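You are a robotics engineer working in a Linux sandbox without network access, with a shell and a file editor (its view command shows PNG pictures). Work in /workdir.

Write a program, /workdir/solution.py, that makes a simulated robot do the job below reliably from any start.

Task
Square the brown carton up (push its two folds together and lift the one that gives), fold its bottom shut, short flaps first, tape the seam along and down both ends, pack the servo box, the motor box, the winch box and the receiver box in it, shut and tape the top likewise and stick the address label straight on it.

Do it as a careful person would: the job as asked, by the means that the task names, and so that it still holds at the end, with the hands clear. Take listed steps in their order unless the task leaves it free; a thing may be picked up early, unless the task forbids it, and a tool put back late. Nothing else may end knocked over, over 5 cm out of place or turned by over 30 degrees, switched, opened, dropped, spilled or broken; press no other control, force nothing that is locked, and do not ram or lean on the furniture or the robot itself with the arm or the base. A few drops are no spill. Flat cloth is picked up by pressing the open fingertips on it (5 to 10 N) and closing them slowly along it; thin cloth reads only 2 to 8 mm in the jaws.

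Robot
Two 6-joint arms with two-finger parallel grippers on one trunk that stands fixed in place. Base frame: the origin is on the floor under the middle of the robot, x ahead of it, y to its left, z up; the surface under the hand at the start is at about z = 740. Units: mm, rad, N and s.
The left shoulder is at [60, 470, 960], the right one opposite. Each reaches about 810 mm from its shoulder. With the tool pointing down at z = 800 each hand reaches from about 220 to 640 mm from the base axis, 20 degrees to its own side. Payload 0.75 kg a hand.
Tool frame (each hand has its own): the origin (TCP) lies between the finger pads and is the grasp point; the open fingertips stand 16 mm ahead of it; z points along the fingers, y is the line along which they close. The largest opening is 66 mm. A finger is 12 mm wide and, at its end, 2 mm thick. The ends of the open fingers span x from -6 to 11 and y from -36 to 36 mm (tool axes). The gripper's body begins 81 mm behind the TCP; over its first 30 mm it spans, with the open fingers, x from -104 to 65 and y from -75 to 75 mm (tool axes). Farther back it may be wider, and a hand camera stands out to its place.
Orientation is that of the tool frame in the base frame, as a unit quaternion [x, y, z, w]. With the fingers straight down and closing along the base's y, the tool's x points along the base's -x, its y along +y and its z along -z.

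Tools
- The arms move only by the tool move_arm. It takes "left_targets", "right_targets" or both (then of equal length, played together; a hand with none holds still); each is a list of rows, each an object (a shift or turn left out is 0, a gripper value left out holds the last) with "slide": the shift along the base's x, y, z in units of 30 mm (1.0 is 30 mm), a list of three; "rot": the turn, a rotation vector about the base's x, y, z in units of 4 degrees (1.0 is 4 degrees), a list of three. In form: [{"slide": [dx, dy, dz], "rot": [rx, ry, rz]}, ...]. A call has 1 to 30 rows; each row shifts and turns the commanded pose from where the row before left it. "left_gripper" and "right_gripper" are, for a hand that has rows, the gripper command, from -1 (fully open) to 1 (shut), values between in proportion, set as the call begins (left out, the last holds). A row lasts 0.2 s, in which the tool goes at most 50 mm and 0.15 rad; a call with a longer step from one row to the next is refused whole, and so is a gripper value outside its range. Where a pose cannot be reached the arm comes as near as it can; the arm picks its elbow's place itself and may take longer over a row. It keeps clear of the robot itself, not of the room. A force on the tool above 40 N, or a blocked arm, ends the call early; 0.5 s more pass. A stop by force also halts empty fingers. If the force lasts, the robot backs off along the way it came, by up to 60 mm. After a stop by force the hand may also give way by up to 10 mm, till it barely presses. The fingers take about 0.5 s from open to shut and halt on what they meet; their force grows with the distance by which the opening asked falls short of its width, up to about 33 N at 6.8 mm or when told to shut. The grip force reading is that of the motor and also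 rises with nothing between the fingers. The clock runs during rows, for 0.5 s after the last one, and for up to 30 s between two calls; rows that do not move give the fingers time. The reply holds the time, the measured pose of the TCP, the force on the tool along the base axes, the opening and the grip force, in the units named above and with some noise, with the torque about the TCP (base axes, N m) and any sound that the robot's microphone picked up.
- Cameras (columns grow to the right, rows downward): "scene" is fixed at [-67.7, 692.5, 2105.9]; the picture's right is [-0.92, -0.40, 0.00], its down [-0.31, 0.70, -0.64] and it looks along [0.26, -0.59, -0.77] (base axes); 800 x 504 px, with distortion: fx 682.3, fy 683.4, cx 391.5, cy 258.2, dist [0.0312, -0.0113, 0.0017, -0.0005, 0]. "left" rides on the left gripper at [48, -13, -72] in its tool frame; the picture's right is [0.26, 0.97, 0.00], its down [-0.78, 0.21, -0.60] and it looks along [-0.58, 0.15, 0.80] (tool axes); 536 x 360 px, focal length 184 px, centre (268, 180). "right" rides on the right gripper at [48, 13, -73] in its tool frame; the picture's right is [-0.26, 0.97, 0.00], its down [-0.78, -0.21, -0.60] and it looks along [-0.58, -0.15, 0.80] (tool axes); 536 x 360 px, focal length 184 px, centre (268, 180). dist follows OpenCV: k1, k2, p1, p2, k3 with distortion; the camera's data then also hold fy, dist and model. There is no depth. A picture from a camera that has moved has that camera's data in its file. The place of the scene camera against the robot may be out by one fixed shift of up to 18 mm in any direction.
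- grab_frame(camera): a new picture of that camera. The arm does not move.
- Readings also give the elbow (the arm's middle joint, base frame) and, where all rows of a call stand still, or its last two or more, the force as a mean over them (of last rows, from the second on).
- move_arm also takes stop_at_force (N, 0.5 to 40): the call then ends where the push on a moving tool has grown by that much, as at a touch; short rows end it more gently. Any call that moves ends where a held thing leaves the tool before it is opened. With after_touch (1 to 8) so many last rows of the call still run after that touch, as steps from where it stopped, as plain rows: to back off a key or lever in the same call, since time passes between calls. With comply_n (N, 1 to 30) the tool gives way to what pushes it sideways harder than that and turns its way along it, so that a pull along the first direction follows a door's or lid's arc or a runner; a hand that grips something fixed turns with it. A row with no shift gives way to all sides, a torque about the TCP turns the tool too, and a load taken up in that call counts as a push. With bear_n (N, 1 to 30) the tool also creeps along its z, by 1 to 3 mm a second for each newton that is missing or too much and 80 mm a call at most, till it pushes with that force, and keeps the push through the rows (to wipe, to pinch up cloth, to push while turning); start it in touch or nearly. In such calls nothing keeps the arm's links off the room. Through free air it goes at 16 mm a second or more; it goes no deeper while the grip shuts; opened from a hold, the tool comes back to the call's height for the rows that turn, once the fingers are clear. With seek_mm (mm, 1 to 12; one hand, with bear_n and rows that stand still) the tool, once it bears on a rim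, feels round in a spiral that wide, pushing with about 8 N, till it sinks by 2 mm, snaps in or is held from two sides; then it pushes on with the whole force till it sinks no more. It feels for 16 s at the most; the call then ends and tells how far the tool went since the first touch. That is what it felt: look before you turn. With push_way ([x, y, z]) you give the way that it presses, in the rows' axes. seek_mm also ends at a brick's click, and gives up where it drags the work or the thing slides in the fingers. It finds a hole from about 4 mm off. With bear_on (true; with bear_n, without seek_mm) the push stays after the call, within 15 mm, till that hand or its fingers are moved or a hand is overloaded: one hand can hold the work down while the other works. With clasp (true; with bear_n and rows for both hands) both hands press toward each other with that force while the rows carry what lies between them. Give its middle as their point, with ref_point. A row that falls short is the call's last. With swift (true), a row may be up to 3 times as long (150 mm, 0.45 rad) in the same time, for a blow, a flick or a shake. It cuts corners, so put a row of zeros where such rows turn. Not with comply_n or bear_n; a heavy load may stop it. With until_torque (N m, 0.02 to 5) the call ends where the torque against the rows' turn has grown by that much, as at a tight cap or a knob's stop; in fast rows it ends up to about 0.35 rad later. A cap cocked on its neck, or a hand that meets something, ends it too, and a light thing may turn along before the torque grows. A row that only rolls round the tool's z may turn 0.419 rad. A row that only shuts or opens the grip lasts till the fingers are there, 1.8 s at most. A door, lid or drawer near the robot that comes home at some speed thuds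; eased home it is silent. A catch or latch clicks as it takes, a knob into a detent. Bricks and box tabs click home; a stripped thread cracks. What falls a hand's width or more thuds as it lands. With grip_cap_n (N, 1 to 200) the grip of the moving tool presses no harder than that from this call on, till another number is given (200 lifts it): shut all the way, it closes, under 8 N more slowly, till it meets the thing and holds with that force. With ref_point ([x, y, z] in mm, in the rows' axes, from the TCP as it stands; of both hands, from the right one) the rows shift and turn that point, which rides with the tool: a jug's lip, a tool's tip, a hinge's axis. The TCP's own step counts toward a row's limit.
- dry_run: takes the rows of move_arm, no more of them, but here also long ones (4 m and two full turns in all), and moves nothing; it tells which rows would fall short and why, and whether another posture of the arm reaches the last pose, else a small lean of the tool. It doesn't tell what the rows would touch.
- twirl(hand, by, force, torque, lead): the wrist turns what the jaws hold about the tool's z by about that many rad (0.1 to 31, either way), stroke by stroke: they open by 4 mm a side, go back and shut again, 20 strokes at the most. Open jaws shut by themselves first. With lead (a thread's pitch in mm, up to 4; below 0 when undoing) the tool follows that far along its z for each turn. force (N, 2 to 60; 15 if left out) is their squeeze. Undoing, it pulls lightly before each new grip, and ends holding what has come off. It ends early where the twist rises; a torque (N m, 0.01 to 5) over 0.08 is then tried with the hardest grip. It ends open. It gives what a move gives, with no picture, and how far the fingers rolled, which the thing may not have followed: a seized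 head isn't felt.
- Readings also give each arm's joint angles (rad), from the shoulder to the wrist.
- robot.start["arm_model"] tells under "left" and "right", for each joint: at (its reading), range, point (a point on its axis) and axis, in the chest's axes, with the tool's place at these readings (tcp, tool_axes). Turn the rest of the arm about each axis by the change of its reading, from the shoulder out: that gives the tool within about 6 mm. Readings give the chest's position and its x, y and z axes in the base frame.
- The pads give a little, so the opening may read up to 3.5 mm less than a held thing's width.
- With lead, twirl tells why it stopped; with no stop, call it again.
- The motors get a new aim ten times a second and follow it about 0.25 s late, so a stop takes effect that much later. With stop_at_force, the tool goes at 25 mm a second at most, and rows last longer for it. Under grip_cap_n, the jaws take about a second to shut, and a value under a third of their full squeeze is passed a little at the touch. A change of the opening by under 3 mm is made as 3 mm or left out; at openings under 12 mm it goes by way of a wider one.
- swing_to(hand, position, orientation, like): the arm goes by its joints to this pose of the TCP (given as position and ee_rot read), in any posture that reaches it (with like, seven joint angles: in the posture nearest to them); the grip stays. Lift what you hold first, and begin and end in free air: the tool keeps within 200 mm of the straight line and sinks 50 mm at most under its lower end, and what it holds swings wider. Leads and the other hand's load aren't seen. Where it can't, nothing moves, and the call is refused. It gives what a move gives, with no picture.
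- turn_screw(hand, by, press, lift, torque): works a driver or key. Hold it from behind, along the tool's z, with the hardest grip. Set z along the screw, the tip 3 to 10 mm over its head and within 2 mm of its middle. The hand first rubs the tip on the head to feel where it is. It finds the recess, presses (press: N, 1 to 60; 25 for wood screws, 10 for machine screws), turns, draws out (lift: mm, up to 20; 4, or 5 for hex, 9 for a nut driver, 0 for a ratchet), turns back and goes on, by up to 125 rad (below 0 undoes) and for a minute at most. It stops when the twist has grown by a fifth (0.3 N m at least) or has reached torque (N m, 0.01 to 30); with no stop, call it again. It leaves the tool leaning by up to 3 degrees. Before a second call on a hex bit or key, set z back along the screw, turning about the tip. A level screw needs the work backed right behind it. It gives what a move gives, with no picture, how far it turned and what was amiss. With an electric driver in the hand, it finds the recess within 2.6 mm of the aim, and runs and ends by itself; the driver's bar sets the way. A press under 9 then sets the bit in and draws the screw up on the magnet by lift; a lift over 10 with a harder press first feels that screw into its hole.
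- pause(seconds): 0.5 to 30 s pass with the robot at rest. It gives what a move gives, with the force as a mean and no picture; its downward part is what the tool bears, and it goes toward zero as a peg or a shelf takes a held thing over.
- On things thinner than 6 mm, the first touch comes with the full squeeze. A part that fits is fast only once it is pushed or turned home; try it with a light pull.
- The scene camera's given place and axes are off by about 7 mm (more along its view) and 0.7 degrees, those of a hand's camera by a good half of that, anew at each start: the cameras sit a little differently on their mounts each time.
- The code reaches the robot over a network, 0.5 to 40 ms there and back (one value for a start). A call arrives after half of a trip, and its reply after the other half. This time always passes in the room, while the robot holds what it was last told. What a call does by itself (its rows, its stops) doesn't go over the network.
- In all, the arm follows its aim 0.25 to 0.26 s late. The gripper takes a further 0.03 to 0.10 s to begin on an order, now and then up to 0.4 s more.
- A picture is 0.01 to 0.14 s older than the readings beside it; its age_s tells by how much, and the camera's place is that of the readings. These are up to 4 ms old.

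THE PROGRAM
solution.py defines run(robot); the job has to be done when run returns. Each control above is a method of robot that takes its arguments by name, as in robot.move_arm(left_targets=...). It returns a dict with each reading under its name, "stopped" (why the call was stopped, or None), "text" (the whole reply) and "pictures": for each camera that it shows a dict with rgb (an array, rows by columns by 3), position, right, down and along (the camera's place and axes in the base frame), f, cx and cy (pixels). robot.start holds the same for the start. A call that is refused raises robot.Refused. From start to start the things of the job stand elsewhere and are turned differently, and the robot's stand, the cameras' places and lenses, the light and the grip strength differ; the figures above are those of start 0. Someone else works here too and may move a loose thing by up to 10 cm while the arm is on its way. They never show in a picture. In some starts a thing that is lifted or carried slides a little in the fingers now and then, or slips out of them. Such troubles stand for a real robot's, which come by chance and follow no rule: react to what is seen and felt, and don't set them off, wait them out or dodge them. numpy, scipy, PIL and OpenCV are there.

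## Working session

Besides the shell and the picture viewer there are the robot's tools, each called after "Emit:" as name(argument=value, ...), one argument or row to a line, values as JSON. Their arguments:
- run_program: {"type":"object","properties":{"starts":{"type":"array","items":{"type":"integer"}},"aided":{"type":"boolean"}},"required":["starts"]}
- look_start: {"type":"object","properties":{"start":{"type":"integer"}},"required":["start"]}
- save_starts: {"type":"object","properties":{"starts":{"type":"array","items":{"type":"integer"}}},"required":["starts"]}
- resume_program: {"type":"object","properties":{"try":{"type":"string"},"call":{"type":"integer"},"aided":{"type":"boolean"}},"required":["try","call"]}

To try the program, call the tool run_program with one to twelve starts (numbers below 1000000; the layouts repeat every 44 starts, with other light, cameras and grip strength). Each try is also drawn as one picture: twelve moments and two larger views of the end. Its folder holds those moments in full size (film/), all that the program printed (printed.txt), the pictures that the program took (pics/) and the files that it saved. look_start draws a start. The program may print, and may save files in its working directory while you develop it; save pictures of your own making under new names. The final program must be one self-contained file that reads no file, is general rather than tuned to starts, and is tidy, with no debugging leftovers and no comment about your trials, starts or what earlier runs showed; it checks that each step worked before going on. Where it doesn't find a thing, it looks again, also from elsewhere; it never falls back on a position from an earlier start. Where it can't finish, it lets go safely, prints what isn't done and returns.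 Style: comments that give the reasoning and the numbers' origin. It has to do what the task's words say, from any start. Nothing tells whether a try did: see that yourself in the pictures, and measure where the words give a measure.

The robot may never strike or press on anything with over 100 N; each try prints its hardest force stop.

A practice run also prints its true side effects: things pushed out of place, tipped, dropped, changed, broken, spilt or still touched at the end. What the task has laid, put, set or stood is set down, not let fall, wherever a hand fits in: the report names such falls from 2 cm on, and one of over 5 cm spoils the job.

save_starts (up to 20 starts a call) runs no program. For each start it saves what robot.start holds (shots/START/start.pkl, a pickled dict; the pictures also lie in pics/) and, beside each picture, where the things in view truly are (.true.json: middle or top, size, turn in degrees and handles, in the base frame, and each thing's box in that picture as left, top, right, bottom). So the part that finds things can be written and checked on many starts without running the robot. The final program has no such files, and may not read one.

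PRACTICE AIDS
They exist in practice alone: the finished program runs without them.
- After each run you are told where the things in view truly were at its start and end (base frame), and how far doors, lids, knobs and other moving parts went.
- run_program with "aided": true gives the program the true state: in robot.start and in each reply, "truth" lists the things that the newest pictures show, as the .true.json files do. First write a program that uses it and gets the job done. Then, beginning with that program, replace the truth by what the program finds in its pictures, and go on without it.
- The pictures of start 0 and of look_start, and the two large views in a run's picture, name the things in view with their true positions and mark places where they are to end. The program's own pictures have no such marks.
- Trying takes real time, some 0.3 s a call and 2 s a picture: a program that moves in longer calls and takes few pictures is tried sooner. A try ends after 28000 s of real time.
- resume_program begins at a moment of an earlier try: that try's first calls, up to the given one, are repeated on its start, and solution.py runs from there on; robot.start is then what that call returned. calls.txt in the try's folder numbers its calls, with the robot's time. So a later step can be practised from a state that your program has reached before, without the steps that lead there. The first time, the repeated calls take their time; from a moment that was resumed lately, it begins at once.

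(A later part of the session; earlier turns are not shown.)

```bash
cd /workdir; cat > tab2.py <<'E'
import json,pickle,glob,sys
seen=set()
for i in range(20):
    for c in ['scene','left','right']:
        for t in json.load(open(f'shots/{i}/pics/000_{c}.true.json'))['things']:
            if t['name'] in ('red tape gun','label feeder','brown carton right wall','brown carton right bottom flap','brown carton left bottom flap') : print(i,c,t)
for i in [1,16,18]:
  T={}
  for c in ['scene','left','right']:
        for t in json.load(open(f'shots/{i}/pics/000_{c}.true.json'))['things']: T[t['name']]=t
  if i==18:
    for t in T.values(): t.pop('box',0);print(t)
E
python3 tab2.py
```

```text
1 scene {'name': 'brown carton left bottom flap', 'centre': [305.0, -113.0, 749.0], 'handles': [[270.0, -140.0, 750.0]], 'moves': 'turns', 'axis': [0.0, -1.0, 0.03], 'pivot': [348.0, -113.0, 749.0], 'now': 0.0, 'shut_open': [90.0, 0.0], 'box': [333, 241, 403, 329]}
1 scene {'name': 'brown carton right wall', 'centre': [395.0, -353.0, 745.0], 'moves': 'turns', 'axis': [-1.0, 0.0, 0.0], 'pivot': [395.0, -268.0, 743.0], 'now': 2.0, 'shut_open': [90.0, 0.0], 'box': [447, 449, 511, 467]}
1 scene {'name': 'brown carton right bottom flap', 'centre': [305.0, -353.0, 745.0], 'handles': [[270.0, -326.0, 744.0]], 'moves': 'turns', 'axis': [0.0, 1.0, -0.03], 'pivot': [348.0, -353.0, 745.0], 'now': -0.0, 'shut_open': [90.0, 0.0], 'box': [387, 464, 444, 480]}
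1 left {'name': 'brown carton left bottom flap', 'centre': [305.0, -113.0, 749.0], 'handles': [[270.0, -140.0, 750.0]], 'moves': 'turns', 'axis': [0.0, -1.0, 0.03], 'pivot': [348.0, -113.0, 749.0], 'now': 0.0, 'shut_open': [90.0, 0.0], 'box': [60, 0, 188, 72]}
1 left {'name': 'brown carton right wall', 'centre': [395.0, -353.0, 745.0], 'moves': 'turns', 'axis': [-1.0, 0.0, 0.0], 'pivot': [395.0, -268.0, 743.0], 'now': 2.0, 'shut_open': [90.0, 0.0]}
1 left {'name': 'brown carton right bottom flap', 'centre': [305.0, -353.0, 745.0], 'handles': [[270.0, -326.0, 744.0]], 'moves': 'turns', 'axis': [0.0, 1.0, -0.03], 'pivot': [348.0, -353.0, 745.0], 'now': -0.0, 'shut_open': [90.0, 0.0]}
1 right {'name': 'brown carton left bottom flap', 'centre': [305.0, -113.0, 749.0], 'handles': [[270.0, -140.0, 750.0]], 'moves': 'turns', 'axis': [0.0, -1.0, 0.03], 'pivot': [348.0, -113.0, 749.0], 'now': 0.0, 'shut_open': [90.0, 0.0], 'box': [271, 0, 389, 73]}
1 right {'name': 'brown carton right wall', 'centre': [395.0, -353.0, 745.0], 'moves': 'turns', 'axis': [-1.0, 0.0, 0.0], 'pivot': [395.0, -268.0, 743.0], 'now': 2.0, 'shut_open': [90.0, 0.0]}
1 right {'name': 'brown carton right bottom flap', 'centre': [305.0, -353.0, 745.0], 'handles': [[270.0, -326.0, 744.0]], 'moves': 'turns', 'axis': [0.0, 1.0, -0.03], 'pivot': [348.0, -353.0, 745.0], 'now': -0.0, 'shut_open': [90.0, 0.0]}
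2 scene {'name': 'brown carton left bottom flap', 'centre': [344.0, -139.0, 749.0], 'handles': [[310.0, -168.0, 750.0]], 'moves': 'turns', 'axis': [0.03, -1.0, 0.03], 'pivot': [387.0, -138.0, 749.0], 'now': 0.0, 'shut_open': [90.0, 0.0], 'box': [323, 302, 454, 411]}
2 left {'name': 'brown carton left bottom flap', 'centre': [344.0, -139.0, 749.0], 'handles': [[310.0, -168.0, 750.0]], 'moves': 'turns', 'axis': [0.03, -1.0, 0.03], 'pivot': [387.0, -138.0, 749.0], 'now': 0.0, 'shut_open': [90.0, 0.0], 'box': [16, 0, 165, 80]}
2 right {'name': 'brown carton left bottom flap', 'centre': [344.0, -139.0, 749.0], 'handles': [[310.0, -168.0, 750.0]], 'moves': 'turns', 'axis': [0.03, -1.0, 0.03], 'pivot': [387.0, -138.0, 749.0], 'now': 0.0, 'shut_open': [90.0, 0.0], 'box': [271, 0, 388, 97]}
3 scene {'name': 'brown carton left bottom flap', 'centre': [277.0, -29.0, 749.0], 'handles': [[239.0, -52.0, 750.0]], 'moves': 'turns', 'axis': [-0.13, -0.99, 0.03], 'pivot': [320.0, -35.0, 749.0], 'now': 0.0, 'shut_open': [90.0, 0.0], 'box': [318, 263, 369, 338]}
3 left {'name': 'brown carton left bottom flap', 'centre': [277.0, -29.0, 749.0], 'handles': [[239.0, -52.0, 750.0]], 'moves': 'turns', 'axis': [-0.13, -0.99, 0.03], 'pivot': [320.0, -35.0, 749.0], 'now': 0.0, 'shut_open': [90.0, 0.0], 'box': [85, 0, 209, 69]}
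3 right {'name': 'brown carton left bottom flap', 'centre': [277.0, -29.0, 749.0], 'handles': [[239.0, -52.0, 750.0]], 'moves': 'turns', 'axis': [-0.13, -0.99, 0.03], 'pivot': [320.0, -35.0, 749.0], 'now': 0.0, 'shut_open': [90.0, 0.0], 'box': [231, 0, 371, 73]}
4 scene {'name': 'brown carton left bottom flap', 'centre': [273.0, -93.0, 749.0], 'handles': [[239.0, -121.0, 750.0]], 'moves': 'turns', 'axis': [0.01, -1.0, 0.03], 'pivot': [316.0, -93.0, 749.0], 'now': 0.0, 'shut_open': [90.0, 0.0], 'box': [405, 256, 444, 304]}
4 scene {'name': 'label feeder', 'centre': [549.0, 146.0, 777.0], 'size': [120.0, 118.0, 75.0], 'yaw': -87.0, 'tilt': 0, 'foot_top_z': [740.0, 815.0], 'box': [234, 280, 301, 347]}
4 left {'name': 'brown carton left bottom flap', 'centre': [273.0, -93.0, 749.0], 'handles': [[239.0, -121.0, 750.0]], 'moves': 'turns', 'axis': [0.01, -1.0, 0.03], 'pivot': [316.0, -93.0, 749.0], 'now': 0.0, 'shut_open': [90.0, 0.0]}
4 left {'name': 'label feeder', 'centre': [549.0, 146.0, 777.0], 'size': [120.0, 118.0, 75.0], 'yaw': -87.0, 'tilt': 0, 'foot_top_z': [740.0, 815.0], 'box': [196, 145, 272, 224]}
4 right {'name': 'brown carton left bottom flap', 'centre': [273.0, -93.0, 749.0], 'handles': [[239.0, -121.0, 750.0]], 'moves': 'turns', 'axis': [0.01, -1.0, 0.03], 'pivot': [316.0, -93.0, 749.0], 'now': 0.0, 'shut_open': [90.0, 0.0], 'box': [221, 0, 351, 83]}
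4 right {'name': 'label feeder', 'centre': [549.0, 146.0, 777.0], 'size': [120.0, 118.0, 75.0], 'yaw': -87.0, 'tilt': 0, 'foot_top_z': [740.0, 815.0], 'box': [414, 144, 469, 216]}
5 scene {'name': 'label feeder', 'centre': [545.0, 32.0, 777.0], 'size': [120.0, 118.0, 75.0], 'yaw': -90.0, 'tilt': 0, 'foot_top_z': [740.0, 815.0], 'box': [145, 255, 265, 368]}
5 scene {'name': 'brown carton left bottom flap', 'centre': [305.0, -163.0, 749.0], 'handles': [[270.0, -190.0, 750.0]], 'moves': 'turns', 'axis': [0.0, -1.0, 0.03], 'pivot': [348.0, -163.0, 749.0], 'now': 0.0, 'shut_open': [90.0, 0.0], 'box': [369, 277, 488, 371]}
5 left {'name': 'label feeder', 'centre': [545.0, 32.0, 777.0], 'size': [120.0, 118.0, 75.0], 'yaw': -90.0, 'tilt': 0, 'foot_top_z': [740.0, 815.0], 'box': [182, 152, 254, 224]}
5 left {'name': 'brown carton left bottom flap', 'centre': [305.0, -163.0, 749.0], 'handles': [[270.0, -190.0, 750.0]], 'moves': 'turns', 'axis': [0.0, -1.0, 0.03], 'pivot': [348.0, -163.0, 749.0], 'now': 0.0, 'shut_open': [90.0, 0.0], 'box': [0, 0, 150, 52]}
5 right {'name': 'label feeder', 'centre': [545.0, 32.0, 777.0], 'size': [120.0, 118.0, 75.0], 'yaw': -90.0, 'tilt': 0, 'foot_top_z': [740.0, 815.0], 'box': [347, 173, 359, 195]}
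5 right {'name': 'brown carton left bottom flap', 'centre': [305.0, -163.0, 749.0], 'handles': [[270.0, -190.0, 750.0]], 'moves': 'turns', 'axis': [0.0, -1.0, 0.03], 'pivot': [348.0, -163.0, 749.0], 'now': 0.0, 'shut_open': [90.0, 0.0], 'box': [224, 40, 316, 115]}
6 scene {'name': 'brown carton left bottom flap', 'centre': [345.0, -61.0, 749.0], 'handles': [[312.0, -90.0, 750.0]], 'moves': 'turns', 'axis': [0.07, -1.0, 0.03], 'pivot': [388.0, -58.0, 749.0], 'now': 0.0, 'shut_open': [90.0, 0.0], 'box': [339, 293, 398, 363]}
6 left {'name': 'brown carton left bottom flap', 'centre': [345.0, -61.0, 749.0], 'handles': [[312.0, -90.0, 750.0]], 'moves': 'turns', 'axis': [0.07, -1.0, 0.03], 'pivot': [388.0, -58.0, 749.0], 'now': 0.0, 'shut_open': [90.0, 0.0], 'box': [0, 0, 126, 56]}
6 right {'name': 'brown carton left bottom flap', 'centre': [345.0, -61.0, 749.0], 'handles': [[312.0, -90.0, 750.0]], 'moves': 'turns', 'axis': [0.07, -1.0, 0.03], 'pivot': [388.0, -58.0, 749.0], 'now': 0.0, 'shut_open': [90.0, 0.0], 'box': [228, 23, 345, 124]}
7 scene {'name': 'brown carton left bottom flap', 'centre': [354.0, -121.0, 749.0], 'handles': [[318.0, -146.0, 750.0]], 'moves': 'turns', 'axis': [-0.06, -1.0, 0.03], 'pivot': [397.0, -123.0, 749.0], 'now': 0.0, 'shut_open': [90.0, 0.0], 'box': [371, 276, 463, 333]}
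7 left {'name': 'brown carton left bottom flap', 'centre': [354.0, -121.0, 749.0], 'handles': [[318.0, -146.0, 750.0]], 'moves': 'turns', 'axis': [-0.06, -1.0, 0.03], 'pivot': [397.0, -123.0, 749.0], 'now': 0.0, 'shut_open': [90.0, 0.0], 'box': [19, 0, 160, 95]}
7 right {'name': 'brown carton left bottom flap', 'centre': [354.0, -121.0, 749.0], 'handles': [[318.0, -146.0, 750.0]], 'moves': 'turns', 'axis': [-0.06, -1.0, 0.03], 'pivot': [397.0, -123.0, 749.0], 'now': 0.0, 'shut_open': [90.0, 0.0], 'box': [283, 0, 424, 101]}
8 scene {'name': 'brown carton left bottom flap', 'centre': [373.0, -128.0, 749.0], 'handles': [[336.0, -153.0, 750.0]], 'moves': 'turns', 'axis': [-0.08, -1.0, 0.03], 'pivot': [416.0, -132.0, 749.0], 'now': 0.0, 'shut_open': [90.0, 0.0], 'box': [343, 241, 418, 333]}
8 scene {'name': 'brown carton right bottom flap', 'centre': [353.0, -368.0, 745.0], 'handles': [[320.0, -337.0, 744.0]], 'moves': 'turns', 'axis': [0.08, 1.0, -0.03], 'pivot': [396.0, -371.0, 745.0], 'now': -0.0, 'shut_open': [90.0, 0.0], 'box': [414, 464, 468, 482]}
8 left {'name': 'brown carton left bottom flap', 'centre': [373.0, -128.0, 749.0], 'handles': [[336.0, -153.0, 750.0]], 'moves': 'turns', 'axis': [-0.08, -1.0, 0.03], 'pivot': [416.0, -132.0, 749.0], 'now': 0.0, 'shut_open': [90.0, 0.0], 'box': [61, 2, 183, 110]}
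8 left {'name': 'brown carton right bottom flap', 'centre': [353.0, -368.0, 745.0], 'handles': [[320.0, -337.0, 744.0]], 'moves': 'turns', 'axis': [0.08, 1.0, -0.03], 'pivot': [396.0, -371.0, 745.0], 'now': -0.0, 'shut_open': [90.0, 0.0]}
8 right {'name': 'brown carton left bottom flap', 'centre': [373.0, -128.0, 749.0], 'handles': [[336.0, -153.0, 750.0]], 'moves': 'turns', 'axis': [-0.08, -1.0, 0.03], 'pivot': [416.0, -132.0, 749.0], 'now': 0.0, 'shut_open': [90.0, 0.0], 'box': [236, 77, 329, 140]}
8 right {'name': 'brown carton right bottom flap', 'centre': [353.0, -368.0, 745.0], 'handles': [[320.0, -337.0, 744.0]], 'moves': 'turns', 'axis': [0.08, 1.0, -0.03], 'pivot': [396.0, -371.0, 745.0], 'now': -0.0, 'shut_open': [90.0, 0.0]}
9 scene {'name': 'brown carton left bottom flap', 'centre': [355.0, -113.0, 749.0], 'handles': [[320.0, -140.0, 750.0]], 'moves': 'turns', 'axis': [0.0, -1.0, 0.03], 'pivot': [398.0, -113.0, 749.0], 'now': 0.0, 'shut_open': [90.0, 0.0], 'box': [297, 242, 412, 341]}
9 scene {'name': 'label feeder', 'centre': [595.0, 82.0, 777.0], 'size': [120.0, 118.0, 75.0], 'yaw': -90.0, 'tilt': 0, 'foot_top_z': [740.0, 815.0], 'box': [366, 96, 464, 189]}
9 scene {'name': 'brown carton right bottom flap', 'centre': [355.0, -353.0, 745.0], 'handles': [[320.0, -326.0, 744.0]], 'moves': 'turns', 'axis': [0.0, 1.0, -0.03], 'pivot': [398.0, -353.0, 745.0], 'now': -0.0, 'shut_open': [90.0, 0.0], 'box': [474, 450, 532, 491]}
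9 left {'name': 'brown carton left bottom flap', 'centre': [355.0, -113.0, 749.0], 'handles': [[320.0, -140.0, 750.0]], 'moves': 'turns', 'axis': [0.0, -1.0, 0.03], 'pivot': [398.0, -113.0, 749.0], 'now': 0.0, 'shut_open': [90.0, 0.0], 'box': [31, 0, 183, 94]}
9 left {'name': 'label feeder', 'centre': [595.0, 82.0, 777.0], 'size': [120.0, 118.0, 75.0], 'yaw': -90.0, 'tilt': 0, 'foot_top_z': [740.0, 815.0], 'box': [200, 173, 266, 239]}
9 left {'name': 'brown carton right bottom flap', 'centre': [355.0, -353.0, 745.0], 'handles': [[320.0, -326.0, 744.0]], 'moves': 'turns', 'axis': [0.0, 1.0, -0.03], 'pivot': [398.0, -353.0, 745.0], 'now': -0.0, 'shut_open': [90.0, 0.0]}
9 right {'name': 'brown carton left bottom flap', 'centre': [355.0, -113.0, 749.0], 'handles': [[320.0, -140.0, 750.0]], 'moves': 'turns', 'axis': [0.0, -1.0, 0.03], 'pivot': [398.0, -113.0, 749.0], 'now': 0.0, 'shut_open': [90.0, 0.0], 'box': [229, 87, 310, 144]}
9 right {'name': 'label feeder', 'centre': [595.0, 82.0, 777.0], 'size': [120.0, 118.0, 75.0], 'yaw': -90.0, 'tilt': 0, 'foot_top_z': [740.0, 815.0], 'box': [334, 170, 370, 218]}
9 right {'name': 'brown carton right bottom flap', 'centre': [355.0, -353.0, 745.0], 'handles': [[320.0, -326.0, 744.0]], 'moves': 'turns', 'axis': [0.0, 1.0, -0.03], 'pivot': [398.0, -353.0, 745.0], 'now': -0.0, 'shut_open': [90.0, 0.0]}
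10 scene {'name': 'brown carton left bottom flap', 'centre': [288.0, -161.0, 749.0], 'handles': [[251.0, -185.0, 750.0]], 'moves': 'turns', 'axis': [-0.1, -0.99, 0.03], 'pivot': [331.0, -166.0, 749.0], 'now': 0.0, 'shut_open': [90.0, 0.0], 'box': [385, 280, 455, 335]}
10 left {'name': 'brown carton left bottom flap', 'centre': [288.0, -161.0, 749.0], 'handles': [[251.0, -185.0, 750.0]], 'moves': 'turns', 'axis': [-0.1, -0.99, 0.03], 'pivot': [331.0, -166.0, 749.0], 'now': 0.0, 'shut_open': [90.0, 0.0], 'box': [112, 4, 220, 101]}
10 right {'name': 'brown carton left bottom flap', 'centre': [288.0, -161.0, 749.0], 'handles': [[251.0, -185.0, 750.0]], 'moves': 'turns', 'axis': [-0.1, -0.99, 0.03], 'pivot': [331.0, -166.0, 749.0], 'now': 0.0, 'shut_open': [90.0, 0.0], 'box': [212, 0, 341, 72]}
11 scene {'name': 'brown carton left bottom flap', 'centre': [369.0, -89.0, 749.0], 'handles': [[337.0, -119.0, 750.0]], 'moves': 'turns', 'axis': [0.09, -1.0, 0.03], 'pivot': [412.0, -85.0, 749.0], 'now': 0.0, 'shut_open': [90.0, 0.0], 'box': [409, 248, 450, 300]}
11 left {'name': 'brown carton left bottom flap', 'centre': [369.0, -89.0, 749.0], 'handles': [[337.0, -119.0, 750.0]], 'moves': 'turns', 'axis': [0.09, -1.0, 0.03], 'pivot': [412.0, -85.0, 749.0], 'now': 0.0, 'shut_open': [90.0, 0.0]}
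11 right {'name': 'brown carton left bottom flap', 'centre': [369.0, -89.0, 749.0], 'handles': [[337.0, -119.0, 750.0]], 'moves': 'turns', 'axis': [0.09, -1.0, 0.03], 'pivot': [412.0, -85.0, 749.0], 'now': 0.0, 'shut_open': [90.0, 0.0], 'box': [251, 57, 359, 141]}
12 scene {'name': 'brown carton left bottom flap', 'centre': [327.0, -130.0, 749.0], 'handles': [[293.0, -158.0, 750.0]], 'moves': 'turns', 'axis': [0.02, -1.0, 0.03], 'pivot': [370.0, -130.0, 749.0], 'now': 0.0, 'shut_open': [90.0, 0.0], 'box': [348, 296, 480, 397]}
12 scene {'name': 'brown carton right bottom flap', 'centre': [331.0, -370.0, 745.0], 'handles': [[296.0, -344.0, 744.0]], 'moves': 'turns', 'axis': [-0.02, 1.0, -0.03], 'pivot': [374.0, -370.0, 745.0], 'now': -0.0, 'shut_open': [90.0, 0.0], 'box': [513, 281, 543, 306]}
12 left {'name': 'brown carton left bottom flap', 'centre': [327.0, -130.0, 749.0], 'handles': [[293.0, -158.0, 750.0]], 'moves': 'turns', 'axis': [0.02, -1.0, 0.03], 'pivot': [370.0, -130.0, 749.0], 'now': 0.0, 'shut_open': [90.0, 0.0], 'box': [48, 0, 170, 74]}
12 left {'name': 'brown carton right bottom flap', 'centre': [331.0, -370.0, 745.0], 'handles': [[296.0, -344.0, 744.0]], 'moves': 'turns', 'axis': [-0.02, 1.0, -0.03], 'pivot': [374.0, -370.0, 745.0], 'now': -0.0, 'shut_open': [90.0, 0.0]}
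12 right {'name': 'brown carton left bottom flap', 'centre': [327.0, -130.0, 749.0], 'handles': [[293.0, -158.0, 750.0]], 'moves': 'turns', 'axis': [0.02, -1.0, 0.03], 'pivot': [370.0, -130.0, 749.0], 'now': 0.0, 'shut_open': [90.0, 0.0], 'box': [220, 38, 329, 122]}
12 right {'name': 'brown carton right bottom flap', 'centre': [331.0, -370.0, 745.0], 'handles': [[296.0, -344.0, 744.0]], 'moves': 'turns', 'axis': [-0.02, 1.0, -0.03], 'pivot': [374.0, -370.0, 745.0], 'now': -0.0, 'shut_open': [90.0, 0.0]}
13 scene {'name': 'label feeder', 'centre': [645.0, 132.0, 777.0], 'size': [120.0, 118.0, 75.0], 'yaw': -90.0, 'tilt': 0, 'foot_top_z': [740.0, 815.0], 'box': [405, 115, 493, 200]}
13 scene {'name': 'brown carton left bottom flap', 'centre': [388.0, -99.0, 749.0], 'handles': [[356.0, -129.0, 750.0]], 'moves': 'turns', 'axis': [0.07, -1.0, 0.03], 'pivot': [431.0, -96.0, 749.0], 'now': 0.0, 'shut_open': [90.0, 0.0], 'box': [329, 266, 434, 365]}
13 scene {'name': 'brown carton right bottom flap', 'centre': [405.0, -339.0, 745.0], 'handles': [[369.0, -314.0, 744.0]], 'moves': 'turns', 'axis': [-0.07, 1.0, -0.03], 'pivot': [448.0, -335.0, 745.0], 'now': -0.0, 'shut_open': [90.0, 0.0], 'box': [490, 479, 543, 517]}
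13 left {'name': 'label feeder', 'centre': [645.0, 132.0, 777.0], 'size': [120.0, 118.0, 75.0], 'yaw': -90.0, 'tilt': 0, 'foot_top_z': [740.0, 815.0], 'box': [177, 189, 247, 256]}
13 left {'name': 'brown carton left bottom flap', 'centre': [388.0, -99.0, 749.0], 'handles': [[356.0, -129.0, 750.0]], 'moves': 'turns', 'axis': [0.07, -1.0, 0.03], 'pivot': [431.0, -96.0, 749.0], 'now': 0.0, 'shut_open': [90.0, 0.0], 'box': [0, 0, 124, 89]}
13 left {'name': 'brown carton right bottom flap', 'centre': [405.0, -339.0, 745.0], 'handles': [[369.0, -314.0, 744.0]], 'moves': 'turns', 'axis': [-0.07, 1.0, -0.03], 'pivot': [448.0, -335.0, 745.0], 'now': -0.0, 'shut_open': [90.0, 0.0]}
13 right {'name': 'label feeder', 'centre': [645.0, 132.0, 777.0], 'size': [120.0, 118.0, 75.0], 'yaw': -90.0, 'tilt': 0, 'foot_top_z': [740.0, 815.0]}
13 right {'name': 'brown carton left bottom flap', 'centre': [388.0, -99.0, 749.0], 'handles': [[356.0, -129.0, 750.0]], 'moves': 'turns', 'axis': [0.07, -1.0, 0.03], 'pivot': [431.0, -96.0, 749.0], 'now': 0.0, 'shut_open': [90.0, 0.0], 'box': [255, 73, 339, 139]}
13 right {'name': 'brown carton right bottom flap', 'centre': [405.0, -339.0, 745.0], 'handles': [[369.0, -314.0, 744.0]], 'moves': 'turns', 'axis': [-0.07, 1.0, -0.03], 'pivot': [448.0, -335.0, 745.0], 'now': -0.0, 'shut_open': [90.0, 0.0]}
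14 scene {'name': 'brown carton left bottom flap', 'centre': [325.0, -65.0, 749.0], 'handles': [[295.0, -98.0, 750.0]], 'moves': 'turns', 'axis': [0.16, -0.99, 0.03], 'pivot': [368.0, -58.0, 749.0], 'now': 0.0, 'shut_open': [90.0, 0.0], 'box': [379, 280, 487, 388]}
14 scene {'name': 'label feeder', 'centre': [598.0, 185.0, 777.0], 'size': [120.0, 118.0, 75.0], 'yaw': -91.0, 'tilt': 0, 'foot_top_z': [740.0, 815.0], 'box': [121, 276, 224, 365]}
14 left {'name': 'brown carton left bottom flap', 'centre': [325.0, -65.0, 749.0], 'handles': [[295.0, -98.0, 750.0]], 'moves': 'turns', 'axis': [0.16, -0.99, 0.03], 'pivot': [368.0, -58.0, 749.0], 'now': 0.0, 'shut_open': [90.0, 0.0]}
14 left {'name': 'label feeder', 'centre': [598.0, 185.0, 777.0], 'size': [120.0, 118.0, 75.0], 'yaw': -91.0, 'tilt': 0, 'foot_top_z': [740.0, 815.0], 'box': [169, 138, 232, 215]}
14 right {'name': 'brown carton left bottom flap', 'centre': [325.0, -65.0, 749.0], 'handles': [[295.0, -98.0, 750.0]], 'moves': 'turns', 'axis': [0.16, -0.99, 0.03], 'pivot': [368.0, -58.0, 749.0], 'now': 0.0, 'shut_open': [90.0, 0.0], 'box': [218, 0, 353, 107]}
14 right {'name': 'label feeder', 'centre': [598.0, 185.0, 777.0], 'size': [120.0, 118.0, 75.0], 'yaw': -91.0, 'tilt': 0, 'foot_top_z': [740.0, 815.0], 'box': [418, 187, 468, 210]}
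15 scene {'name': 'brown carton left bottom flap', 'centre': [324.0, -135.0, 749.0], 'handles': [[286.0, -157.0, 750.0]], 'moves': 'turns', 'axis': [-0.15, -0.99, 0.03], 'pivot': [367.0, -141.0, 749.0], 'now': 0.0, 'shut_open': [90.0, 0.0], 'box': [381, 272, 485, 362]}
15 scene {'name': 'label feeder', 'centre': [600.0, 104.0, 777.0], 'size': [120.0, 118.0, 75.0], 'yaw': -85.0, 'tilt': 0, 'foot_top_z': [740.0, 815.0], 'box': [155, 257, 244, 360]}
15 left {'name': 'brown carton left bottom flap', 'centre': [324.0, -135.0, 749.0], 'handles': [[286.0, -157.0, 750.0]], 'moves': 'turns', 'axis': [-0.15, -0.99, 0.03], 'pivot': [367.0, -141.0, 749.0], 'now': 0.0, 'shut_open': [90.0, 0.0], 'box': [14, 0, 164, 75]}
15 left {'name': 'label feeder', 'centre': [600.0, 104.0, 777.0], 'size': [120.0, 118.0, 75.0], 'yaw': -85.0, 'tilt': 0, 'foot_top_z': [740.0, 815.0], 'box': [202, 178, 265, 241]}
15 right {'name': 'brown carton left bottom flap', 'centre': [324.0, -135.0, 749.0], 'handles': [[286.0, -157.0, 750.0]], 'moves': 'turns', 'axis': [-0.15, -0.99, 0.03], 'pivot': [367.0, -141.0, 749.0], 'now': 0.0, 'shut_open': [90.0, 0.0], 'box': [237, 46, 337, 114]}
15 right {'name': 'label feeder', 'centre': [600.0, 104.0, 777.0], 'size': [120.0, 118.0, 75.0], 'yaw': -85.0, 'tilt': 0, 'foot_top_z': [740.0, 815.0], 'box': [412, 151, 466, 170]}
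16 scene {'name': 'brown carton left bottom flap', 'centre': [305.0, -13.0, 749.0], 'handles': [[270.0, -40.0, 750.0]], 'moves': 'turns', 'axis': [0.0, -1.0, 0.03], 'pivot': [348.0, -13.0, 749.0], 'now': 0.0, 'shut_open': [90.0, 0.0], 'box': [367, 309, 461, 381]}
16 scene {'name': 'label feeder', 'centre': [545.0, 182.0, 777.0], 'size': [120.0, 118.0, 75.0], 'yaw': -90.0, 'tilt': 0, 'foot_top_z': [740.0, 815.0], 'box': [237, 261, 303, 342]}
16 left {'name': 'brown carton left bottom flap', 'centre': [305.0, -13.0, 749.0], 'handles': [[270.0, -40.0, 750.0]], 'moves': 'turns', 'axis': [0.0, -1.0, 0.03], 'pivot': [348.0, -13.0, 749.0], 'now': 0.0, 'shut_open': [90.0, 0.0], 'box': [66, 0, 185, 55]}
16 left {'name': 'label feeder', 'centre': [545.0, 182.0, 777.0], 'size': [120.0, 118.0, 75.0], 'yaw': -90.0, 'tilt': 0, 'foot_top_z': [740.0, 815.0], 'box': [203, 141, 266, 208]}
16 right {'name': 'brown carton left bottom flap', 'centre': [305.0, -13.0, 749.0], 'handles': [[270.0, -40.0, 750.0]], 'moves': 'turns', 'axis': [0.0, -1.0, 0.03], 'pivot': [348.0, -13.0, 749.0], 'now': 0.0, 'shut_open': [90.0, 0.0], 'box': [260, 40, 356, 112]}
16 right {'name': 'label feeder', 'centre': [545.0, 182.0, 777.0], 'size': [120.0, 118.0, 75.0], 'yaw': -90.0, 'tilt': 0, 'foot_top_z': [740.0, 815.0]}
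17 scene {'name': 'brown carton left bottom flap', 'centre': [370.0, -198.0, 749.0], 'handles': [[341.0, -232.0, 750.0]], 'moves': 'turns', 'axis': [0.19, -0.98, 0.03], 'pivot': [412.0, -190.0, 749.0], 'now': 0.0, 'shut_open': [90.0, 0.0], 'box': [365, 296, 484, 390]}
17 left {'name': 'brown carton left bottom flap', 'centre': [370.0, -198.0, 749.0], 'handles': [[341.0, -232.0, 750.0]], 'moves': 'turns', 'axis': [0.19, -0.98, 0.03], 'pivot': [412.0, -190.0, 749.0], 'now': 0.0, 'shut_open': [90.0, 0.0], 'box': [0, 0, 133, 71]}
17 right {'name': 'brown carton left bottom flap', 'centre': [370.0, -198.0, 749.0], 'handles': [[341.0, -232.0, 750.0]], 'moves': 'turns', 'axis': [0.19, -0.98, 0.03], 'pivot': [412.0, -190.0, 749.0], 'now': 0.0, 'shut_open': [90.0, 0.0], 'box': [270, 0, 394, 108]}
18 scene {'name': 'brown carton left bottom flap', 'centre': [405.0, -113.0, 749.0], 'handles': [[370.0, -140.0, 750.0]], 'moves': 'turns', 'axis': [0.0, -1.0, 0.03], 'pivot': [448.0, -113.0, 749.0], 'now': 0.0, 'shut_open': [90.0, 0.0], 'box': [360, 264, 457, 355]}
18 scene {'name': 'red tape gun', 'centre': [515.0, -553.0, 769.0], 'size': [307.0, 125.0, 58.0], 'yaw': 10.0, 'tilt': 0, 'foot_top_z': [740.0, 798.0], 'handles': [[426.0, -586.0, 769.0]]}
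18 left {'name': 'brown carton left bottom flap', 'centre': [405.0, -113.0, 749.0], 'handles': [[370.0, -140.0, 750.0]], 'moves': 'turns', 'axis': [0.0, -1.0, 0.03], 'pivot': [448.0, -113.0, 749.0], 'now': 0.0, 'shut_open': [90.0, 0.0], 'box': [103, 100, 191, 145]}
18 left {'name': 'red tape gun', 'centre': [515.0, -553.0, 769.0], 'size': [307.0, 125.0, 58.0], 'yaw': 10.0, 'tilt': 0, 'foot_top_z': [740.0, 798.0], 'handles': [[426.0, -586.0, 769.0]]}
18 right {'name': 'brown carton left bottom flap', 'centre': [405.0, -113.0, 749.0], 'handles': [[370.0, -140.0, 750.0]], 'moves': 'turns', 'axis': [0.0, -1.0, 0.03], 'pivot': [448.0, -113.0, 749.0], 'now': 0.0, 'shut_open': [90.0, 0.0], 'box': [310, 0, 441, 90]}
18 right {'name': 'red tape gun', 'centre': [515.0, -553.0, 769.0], 'size': [307.0, 125.0, 58.0], 'yaw': 10.0, 'tilt': 0, 'foot_top_z': [740.0, 798.0], 'handles': [[426.0, -586.0, 769.0]], 'box': [28, 103, 179, 244]}
19 scene {'name': 'red tape gun', 'centre': [529.0, -590.0, 769.0], 'size': [307.0, 125.0, 58.0], 'yaw': 10.0, 'tilt': 0, 'foot_top_z': [740.0, 798.0], 'handles': [[440.0, -624.0, 769.0]], 'box': [466, 176, 513, 234]}
19 scene {'name': 'brown carton left bottom flap', 'centre': [357.0, -203.0, 749.0], 'handles': [[323.0, -231.0, 750.0]], 'moves': 'turns', 'axis': [0.02, -1.0, 0.03], 'pivot': [400.0, -202.0, 749.0], 'now': 0.0, 'shut_open': [90.0, 0.0], 'box': [387, 292, 461, 344]}
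19 left {'name': 'red tape gun', 'centre': [529.0, -590.0, 769.0], 'size': [307.0, 125.0, 58.0], 'yaw': 10.0, 'tilt': 0, 'foot_top_z': [740.0, 798.0], 'handles': [[440.0, -624.0, 769.0]]}
19 left {'name': 'brown carton left bottom flap', 'centre': [357.0, -203.0, 749.0], 'handles': [[323.0, -231.0, 750.0]], 'moves': 'turns', 'axis': [0.02, -1.0, 0.03], 'pivot': [400.0, -202.0, 749.0], 'now': 0.0, 'shut_open': [90.0, 0.0], 'box': [95, 48, 191, 117]}
19 right {'name': 'red tape gun', 'centre': [529.0, -590.0, 769.0], 'size': [307.0, 125.0, 58.0], 'yaw': 10.0, 'tilt': 0, 'foot_top_z': [740.0, 798.0], 'handles': [[440.0, -624.0, 769.0]], 'box': [94, 96, 222, 230]}
19 right {'name': 'brown carton left bottom flap', 'centre': [357.0, -203.0, 749.0], 'handles': [[323.0, -231.0, 750.0]], 'moves': 'turns', 'axis': [0.02, -1.0, 0.03], 'pivot': [400.0, -202.0, 749.0], 'now': 0.0, 'shut_open': [90.0, 0.0], 'box': [306, 0, 366, 25]}
{'name': 'brown carton', 'centre': [495.0, -148.0, 742.0], 'size': [240.0, 101.0, 4.0], 'yaw': -90.0, 'tilt': 0, 'foot_top_z': [740.0, 743.0]}
{'name': 'servo box', 'centre': [393.0, 157.0, 765.0], 'size': [66.0, 48.0, 32.0], 'yaw': -90.0, 'tilt': 0, 'foot_top_z': [749.0, 781.0]}
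{'name': 'brown carton inside', 'top': [450.0, -148.0, 828.0], 'size': [228.0, 158.0], 'yaw': -90.0}
{'name': 'motor box', 'centre': [393.0, 57.0, 769.0], 'size': [68.0, 44.0, 40.0], 'yaw': -90.0, 'tilt': 0, 'foot_top_z': [749.0, 789.0]}
{'name': 'winch box', 'centre': [487.0, 157.0, 767.0], 'size': [64.0, 46.0, 36.0], 'yaw': -90.0, 'tilt': 0, 'foot_top_z': [749.0, 785.0]}
{'name': 'receiver box', 'centre': [487.0, 57.0, 761.0], 'size': [60.0, 44.0, 24.0], 'yaw': -90.0, 'tilt': 0, 'foot_top_z': [749.0, 773.0]}
{'name': 'address label', 'centre': [619.0, 82.0, 815.0], 'size': [76.0, 114.0, 0.0], 'yaw': -90.0, 'tilt': 0, 'foot_top_z': [814.0, 816.0]}
{'name': 'brown carton back bottom flap', 'centre': [401.0, -318.0, 752.0], 'handles': [[366.0, -357.0, 752.0]], 'moves': 'turns', 'axis': [0.0, -1.0, 0.0], 'pivot': [444.0, -318.0, 752.0], 'now': 0.0, 'shut_open': [90.0, 0.0]}
{'name': 'brown carton back wall', 'centre': [495.0, -318.0, 752.0], 'moves': 'turns', 'axis': [-1.0, 0.0, 0.0], 'pivot': [495.0, -438.0, 750.0], 'now': 178.0, 'shut_open': [90.0, 0.0]}
{'name': 'brown carton front bottom flap', 'centre': [401.0, -148.0, 742.0], 'handles': [[366.0, -109.0, 742.0]], 'moves': 'turns', 'axis': [0.0, 1.0, 0.0], 'pivot': [444.0, -148.0, 742.0], 'now': 0.0, 'shut_open': [90.0, 0.0]}
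{'name': 'brown carton left bottom flap', 'centre': [405.0, -113.0, 749.0], 'handles': [[370.0, -140.0, 750.0]], 'moves': 'turns', 'axis': [0.0, -1.0, 0.03], 'pivot': [448.0, -113.0, 749.0], 'now': 0.0, 'shut_open': [90.0, 0.0]}
{'name': 'brown carton back top flap', 'centre': [589.0, -318.0, 752.0], 'handles': [[624.0, -318.0, 752.0]], 'moves': 'turns', 'axis': [0.0, 1.0, 0.0], 'pivot': [546.0, -318.0, 752.0], 'now': 0.0, 'shut_open': [90.0, 0.0]}
{'name': 'brown carton left wall', 'centre': [495.0, -113.0, 749.0], 'moves': 'turns', 'axis': [-1.0, 0.0, 0.0], 'pivot': [495.0, -198.0, 750.0], 'now': 2.0, 'shut_open': [90.0, 0.0]}
{'name': 'brown carton front top flap', 'centre': [589.0, -148.0, 742.0], 'handles': [[624.0, -148.0, 742.0]], 'moves': 'turns', 'axis': [0.0, -1.0, 0.0], 'pivot': [546.0, -148.0, 742.0], 'now': 0.0, 'shut_open': [90.0, 0.0]}
{'name': 'brown carton left top flap', 'centre': [585.0, -113.0, 749.0], 'handles': [[620.0, -113.0, 749.0]], 'moves': 'turns', 'axis': [0.0, 1.0, -0.03], 'pivot': [542.0, -113.0, 749.0], 'now': 0.0, 'shut_open': [90.0, 0.0]}
{'name': 'red tape gun', 'centre': [515.0, -553.0, 769.0], 'size': [307.0, 125.0, 58.0], 'yaw': 10.0, 'tilt': 0, 'foot_top_z': [740.0, 798.0], 'handles': [[426.0, -586.0, 769.0]]}
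```

Emit:
look_start(
  start=18,
)

```text
time_s: 0.0
left_position: [274.0, 94.8, 1070.7]
left_ee_rot: [0.001, 1.0, 0.005, -0.004]
left_wrist_force: [-0.6, -0.1, 0.3]
left_ft_torque: [-0.01, 0.01, -0.03]
left_gripper_width: 66.0
left_gripper_force: 0.0
left_joint angles: [1.052, 0.269, 0.0, 1.18, 0.002, 1.707, 1.051]
left_elbow: [128.1, 351.0, 1234.1]
right_position: [430.1, -275.0, 978.8]
right_ee_rot: [-0.001, 1.0, -0.004, -0.005]
right_wrist_force: [-0.5, -1.1, -0.7]
right_ft_torque: [-0.02, 0.02, -0.03]
right_gripper_width: 66.0
right_gripper_force: 0.0
right_joint angles: [0.485, 0.23, 0.0, 1.541, -0.002, 1.381, 0.483]
right_elbow: [171.9, -411.1, 1238.0]
chest position: [-0.2, -0.2, 960.1]
chest axes: [[1.0, 0.0, 0.0], [0.0, 1.0, 0.0], [0.0, 0.0, 1.0]]
pictures: runs/002_start18/pics/000_scene.png, runs/002_start18/pics/000_right.png, runs/002_start18/pics/000_left.png
```

View /workdir/runs/002_start18/pics/000_scene.png

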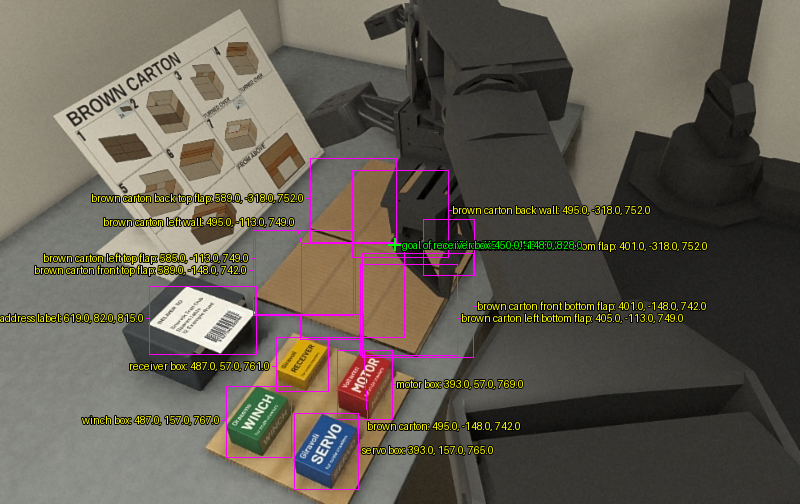

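```bash
mkdir -p /workdir/src && cd /workdir && cat > src/base0.py <<'E'
import time, pickle, math
import numpy as np
import cv2
from scipy.spatial.transform import Rotation as Rot

def unit(v):
    v = np.asarray(v, float); return v / np.linalg.norm(v)
def frame(z, x=None, y=None):
    z = unit(z)
    if x is not None:
        x = np.asarray(x, float); x = unit(x - z * (x @ z)); y = np.cross(z, x)
    else:
        y = np.asarray(y, float); y = unit(y - z * (y @ z)); x = np.cross(y, z)
    return np.column_stack([x, y, z])
E
cat > solution.py <<'E'
import os, sys, time, pickle
import numpy as np, cv2
from scipy.spatial.transform import Rotation as Rot
def unit(v):
    v = np.asarray(v, float); return v / np.linalg.norm(v)
def frame(z, x=None, y=None):
    z = unit(z)
    if x is not None:
        x = np.asarray(x, float); x = unit(x - z * (x @ z)); y = np.cross(z, x)
    else:
        y = np.asarray(y, float); y = unit(y - z * (y @ z)); x = np.cross(y, z)
    return np.column_stack([x, y, z])
def run(robot):
    print(os.getcwd(), [a for a in dir(robot) if not a.startswith('_')])
    st = {'r': robot.start}
    def go(h, p, R):
        r = st['r']
        p0 = np.array(r[h+'_position']); R0 = Rot.from_quat(r[h+'_ee_rot']).as_matrix()
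        d = np.array(p) - p0; w = Rot.from_matrix(R @ R0.T).as_rotvec()
        n = int(max(2, np.ceil(max(np.linalg.norm(d)/35, np.linalg.norm(w)/0.12))))
        rows = [{'slide': list(d/n/30), 'rot': list(np.degrees(w)/n/4)}]*n
        t=time.time()
        r = robot.move_arm(**{h+'_targets': rows}); st['r'] = r
        p1 = np.array(r[h+'_position']); R1 = Rot.from_quat(r[h+'_ee_rot']).as_matrix()
        print(h, n, 'err', (p1-p).round(1), np.degrees(Rot.from_matrix(R1@R.T).as_rotvec()).round(1), r['stopped'], r['time_s'], list(r['pictures']), round(time.time()-t,2), r[h+'_wrist_force'])
        return r
    def shot(c):
        t=time.time()
        r = robot.grab_frame(camera=c); print('shot', c, r['time_s'], round(time.time()-t,2), list(r.keys()))
    def look(h, cam, at, up=(0,0,1)):
        # camera pose -> tool pose
        s = 1 if h=='left' else -1
        C = np.column_stack([[0.26*s,0.97,0],[-0.78,0.21*s,-0.6],[-0.58,0.15*s,0.8]])
        al = unit(np.array(at)-cam); dn = -np.array(up,float); dn = unit(dn-al*(dn@al)); rt = np.cross(dn, al)
        R = Rot.from_matrix(np.column_stack([rt,dn,al]) @ C.T).as_matrix()
        p = np.array(cam) - R @ np.array([48,-13*s,-72])
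        go(h,p,R); shot(h)
    r = go('left', [300, 300, 1050], frame([0,0,-1], x=[-1,0,0]))
    print(r['text'])
    r = go('left', [300, 300, 1050], frame([0,0,-1], x=[-1,0,0]))
    r = go('left', [300, 300, 1050], frame([0,0,-1], x=[-1,0,0]))
    look('right', [640,-180,1020], [860,-190,873], up=(0,0,-1))
    look('right', [700,-260,1000], [860,-260,873], up=(0,0,-1))
    look('right', [700,-100,1000], [860,-100,873], up=(0,0,-1))
    look('right', [700,-260,900], [800,-260,800], up=(0,0,-1))
    look('right', [520,-553,1000], [520,-553,740], up=(-1,0,0))
    look('right', [560,-540,940], [560,-540,740], up=(-1,0,0))
    look('right', [470,-560,940], [470,-560,740], up=(-1,0,0))
    shot('scene')
    print(robot.dry_run(right_targets=[{'slide':[10,0,0]}])['text'])
E
```

```text
(no output)
```

Emit:
run_program(
  starts=[18],
  aided=true,
)

```text
start 18: the program crashed; ended at 5 s after 5 calls; force stops 0; side effects: none; picture: runs/003_start18/film.png
truly, at the start (base frame, mm): brown carton middle [495.0, -148.0, 742.0], turned -90.0 degrees; servo box middle [393.0, 157.0, 765.0], turned -90.0 degrees; brown carton inside top [450.0, -148.0, 828.0], turned -90.0 degrees; motor box middle [393.0, 57.0, 769.0], turned -90.0 degrees; winch box middle [487.0, 157.0, 767.0], turned -90.0 degrees; receiver box middle [487.0, 57.0, 761.0], turned -90.0 degrees; address label middle [619.0, 82.0, 815.0], turned -90.0 degrees; brown carton back bottom flap middle [401.0, -318.0, 752.0], turned to 0.0 degrees (shut 90.0, open 0.0); brown carton back wall middle [495.0, -318.0, 752.0], turned to 178.0 degrees (shut 90.0, open 0.0); brown carton front bottom flap middle [401.0, -148.0, 742.0], turned to 0.0 degrees (shut 90.0, open 0.0); brown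 carton left bottom flap middle [405.0, -113.0, 749.0], turned to 0.0 degrees (shut 90.0, open 0.0); brown carton back top flap middle [589.0, -318.0, 752.0], turned to 0.0 degrees (shut 90.0, open 0.0); brown carton left wall middle [495.0, -113.0, 749.0], turned to 2.0 degrees (shut 90.0, open 0.0); brown carton front top flap middle [589.0, -148.0, 742.0], turned to 0.0 degrees (shut 90.0, open 0.0); brown carton left top flap middle [585.0, -113.0, 749.0], turned to 0.0 degrees (shut 90.0, open 0.0); red tape gun middle [515.0, -553.0, 769.0], turned 10.0 degrees
truly, at the end (base frame, mm): servo box middle [393.0, 157.0, 765.0], turned -90.0 degrees; motor box middle [393.0, 57.0, 769.0], turned -90.0 degrees; winch box middle [487.0, 157.0, 767.0], turned -90.0 degrees; receiver box middle [487.0, 57.0, 761.0], turned -90.0 degrees; address label middle [619.0, 82.0, 815.0], turned -90.0 degrees; brown carton front top flap middle [589.0, -148.0, 742.0], turned to 0.0 degrees (shut 90.0, open 0.0); brown carton back top flap middle [589.0, -318.0, 752.0], turned to 0.0 degrees (shut 90.0, open 0.0); brown carton left top flap middle [585.0, -113.0, 749.0], turned to 0.0 degrees (shut 90.0, open 0.0); leaflet middle [830.0, -218.0, 873.0], turned -90.0 degrees; brown carton back wall middle [495.0, -318.0, 752.0], turned to 178.0 degrees (shut 90.0, open 0.0); brown carton left wall middle [495.0, -113.0, 749.0], turned to 2.0 degrees (shut 90.0, open 0.0); brown carton front bottom flap middle [401.0, -148.0, 742.0], turned to 0.0 degrees (shut 90.0, open 0.0); brown carton left bottom flap middle [405.0, -113.0, 749.0], turned to 0.0 degrees (shut 90.0, open 0.0); brown carton back bottom flap middle [401.0, -318.0, 752.0], turned to 0.0 degrees (shut 90.0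, open 0.0); label feeder middle [645.0, 82.0, 777.0], turned -90.0 degrees; goods board middle [440.0, 107.0, 744.0], turned -90.0 degrees
truly, parts that move: brown carton back bottom flap turns from 90 (shut) to 0 (open) degrees: 0 at the start, 0 to 0 on the way, 0 at the end; brown carton back wall turns from 90 (shut) to 0 (open) degrees: 178 at the start, 178 to 178 on the way, 178 at the end; brown carton front bottom flap turns from 90 (shut) to 0 (open) degrees: 0 at the start, 0 to 0 on the way, 0 at the end; brown carton left bottom flap turns from 90 (shut) to 0 (open) degrees: 0 at the start, 0 to 0 on the way, 0 at the end; brown carton back top flap turns from 90 (shut) to 0 (open) degrees: 0 at the start, 0 to 0 on the way, 0 at the end; brown carton left wall turns from 90 (shut) to 0 (open) degrees: 2 at the start, 2 to 2 on the way, 2 at the end; brown carton front top flap turns from 90 (shut) to 0 (open) degrees: 0 at the start, 0 to 0 on the way, 0 at the end; brown carton left top flap turns from 90 (shut) to 0 (open) degrees: 0 at the start, 0 to 0 on the way, 0 at the end
/workdir/runs/003_start18 ['Refused', 'start']
left 6 err [-0.3 -1.3  0.3] [0.  0.6 0. ] None 1.7 [] 1.38 [8.0, -6.7, 4.6]
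time_s: 1.7
left_position: [299.7, 298.7, 1050.3]
left_ee_rot: [0.0, 1.0, 0.0, -0.005]
left_wrist_force: [8.0, -6.7, 4.6]
left_ft_torque: [0.21, 0.12, 0.0]
left_gripper_width: 66.0
left_gripper_force: 0.1
left_joint angles: [0.616, -0.208, 0.0, 1.831, 0.007, 1.529, 0.614]
left_elbow: [57.0, 472.0, 1266.1]
right_position: [430.1, -275.0, 978.9]
right_ee_rot: [-0.001, 1.0, -0.004, -0.005]
right_wrist_force: [-0.8, -1.2, -1.3]
right_ft_torque: [0.15, -0.21, 0.02]
right_gripper_width: 66.0
right_gripper_force: 0.1
right_joint angles: [0.485, 0.23, 0.0, 1.541, -0.002, 1.381, 0.483]
right_elbow: [171.9, -411.1, 1238.0]
left joints allow a turn about the tool's z of: [3.665, -2.443]
chest position: [-0.2, -0.2, 960.1]
chest axes: [[1.0, 0.0, 0.0], [0.0, 1.0, 0.0], [0.0, 0.0, 1.0]]
left 2 err [0.5 0.4 0.5] [-0.2  0.3  0. ] None 2.6 [] 0.68 [8.0, -7.1, 5.3]
left 2 err [0.3 0.9 0.2] [-0.2  0.   0. ] None 3.6 [] 0.79 [8.4, -5.3, 5.5]
right 9 err [-102.7  -32.8    0.5] [ 1.2  7.9 -4.4] None 5.3 [] 1.36 [-7.9, -4.0, -0.1]
Traceback (most recent call last):
  File "solution.py", line 42, in run
    look('right', [640,-180,1020], [860,-190,873], up=(0,0,-1))
    ~~~~^^^^^^^^^^^^^^^^^^^^^^^^^^^^^^^^^^^^^^^^^^^^^^^^^^^^^^^
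  File "solution.py", line 37, in look
    go(h,p,R); shot(h)
               ~~~~^^^
  File "solution.py", line 29, in shot
    r = robot.grab_frame(camera=c); print('shot', c, r['time_s'], round(time.time()-t,2), list(r.keys()))
                                                     ~^^^^^^^^^^
KeyError: 'time_s'
```

```bash
cd /workdir; ls -R runs/003_start18 | head -30; cat runs/003_start18/calls.txt | cut -c1-300
cat > src/kin.py <<'E'
import numpy as np
from scipy.spatial.transform import Rotation as Rot
def unit(v):
    v = np.asarray(v, float); return v / np.linalg.norm(v)
def frame(z, x=None, y=None):
    z = unit(z)
    if x is not None:
        x = np.asarray(x, float); x = unit(x - z * (x @ z)); y = np.cross(z, x)
    else:
        y = np.asarray(y, float); y = unit(y - z * (y @ z)); x = np.cross(y, z)
    return np.column_stack([x, y, z])
def rx(a): c,s=np.cos(a),np.sin(a); return np.array([[1,0,0],[0,c,-s],[0,s,c]])
def ry(a): c,s=np.cos(a),np.sin(a); return np.array([[c,0,s],[0,1,0],[-s,0,c]])
def rz(a): c,s=np.cos(a),np.sin(a); return np.array([[c,-s,0],[s,c,0],[0,0,1]])
SIDE={'left':1,'right':-1}
LO=np.array([-3.054,-1.815,0.035,-3.054,-1.832,-3.054]); HI=np.array([3.054,1.221,3.106,3.054,2.199,3.054])
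def fk(h,q):
    m=-SIDE[h]
    S=np.array([60,470*SIDE[h],960.])
    R=rz(m*q[0])@ry(q[1]); E=S+R@[60,0,300]
    R=R@ry(q[2]); W=E+R@[0,0,300]
    R=R@rz(m*q[3])@ry(q[4])@rz(m*q[5])
    return W+R@[0,0,200],R,E,W
def ik(h,p,R,near=None,all_=False):
    m=-SIDE[h]
    S=np.array([60,470*SIDE[h],960.])
    d=np.asarray(p,float)-R[:,2]*200-S
    L1,L2=np.hypot(60,300),300.; r=np.linalg.norm(d)
    if r>L1+L2: return [] if all_ else None
    a=np.arctan2(d[1],d[0]); el=np.arctan2(np.hypot(d[0],d[1]),d[2])
    b=np.arccos(np.clip((r*r-L1*L1-L2*L2)/(2*L1*L2),-1,1))
    u=el-np.arctan2(L2*np.sin(b),L1+L2*np.cos(b)); off=np.arctan2(60,300)
    q2,q3=u-off,b+off
    M=(rz(a)@ry(q2+q3)).T@R
    out=[]
    for s in (1,-1):
        q5=s*np.arccos(np.clip(M[2,2],-1,1)); q4=np.arctan2(s*M[1,2],s*M[0,2]); q6=np.arctan2(s*M[2,1],-s*M[2,0])
        q=np.array([m*a,q2,q3,m*q4,q5,m*q6])
        if (q>=LO).all() and (q<=HI).all(): out.append(q)
    if all_: return out
    if not out: return None
    if near is None: return out[0]
    return min(out,key=lambda q:np.abs(q-near).sum())
E
python3 - <<'E'
import sys; sys.path.insert(0,'src')
from kin import *
import pickle
for i in [0,11,18]:
  d=pickle.load(open(f'shots/{i}/start.pkl','rb'))
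  for h in ['left','right']:
    q=np.array(d[h+'_joint angles'])[[0,1,3,4,5,6]]
    p,R,E,W=fk(h,q); R0=Rot.from_quat(d[h+'_ee_rot']).as_matrix()
    print(h,(p-d[h+'_position']).round(1),(E-d[h+'_elbow']).round(1),np.degrees(Rot.from_matrix(R@R0.T).as_rotvec()).round(1), (ik(h,p,R)-q).round(3) if ik(h,p,R) is not None else None)
E
```

```text
runs/003_start18:
calls.txt
film
film.png
pics
printed.txt
solution.py

runs/003_start18/film:
00_0s.png
01_0s.png
02_0s.png
03_5s.png
04_5s.png
05_5s.png
06_5s.png
07_5s.png
08_5s.png
09_5s.png
10_5s.png
11_5s.png

runs/003_start18/pics:
000_left.json
000_left.png
000_right.json
000_right.png
000_scene.json
000_scene.png
006_right.json
1 1.7 s move_arm
2 2.6 s move_arm
3 3.6 s move_arm
4 5.3 s move_arm
5 5.3 s grab_frame
left [ 0.  -0.4 -0.5] [ 0.5 -0.7 -0.1] [-0.1  0.1 -0.1] [ 0.  0. -0.  0.  0. -0.]
right [ 0.7 -0.3 -0.4] [ 0.1 -0.1  0.1] [-0. -0.  0.] [ 0.  0.  0. -0. -0.  0.]
left [0.2 0.1 0.3] [ 0.7 -0.1  0.4] [ 0. -0.  0.] [-0.  0. -0. -0.  0. -0.]
right [ 0.1  0.2 -0.5] [0.6 0.4 0.1] [-0.1  0.1  0.1] [ 0.  0. -0.  0.  0.  0.]
left [ 0.1 -0.6 -1. ] [ 0.1 -0.5 -0.8] [0.1 0.  0. ] [ 0.  0.  0.  0. -0.  0.]
right [ 0.5 -0.1 -0. ] [0.3 0.2 0.4] [ 0.1 -0.1  0. ] [-0.  0. -0. -0.  0. -0.]
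```

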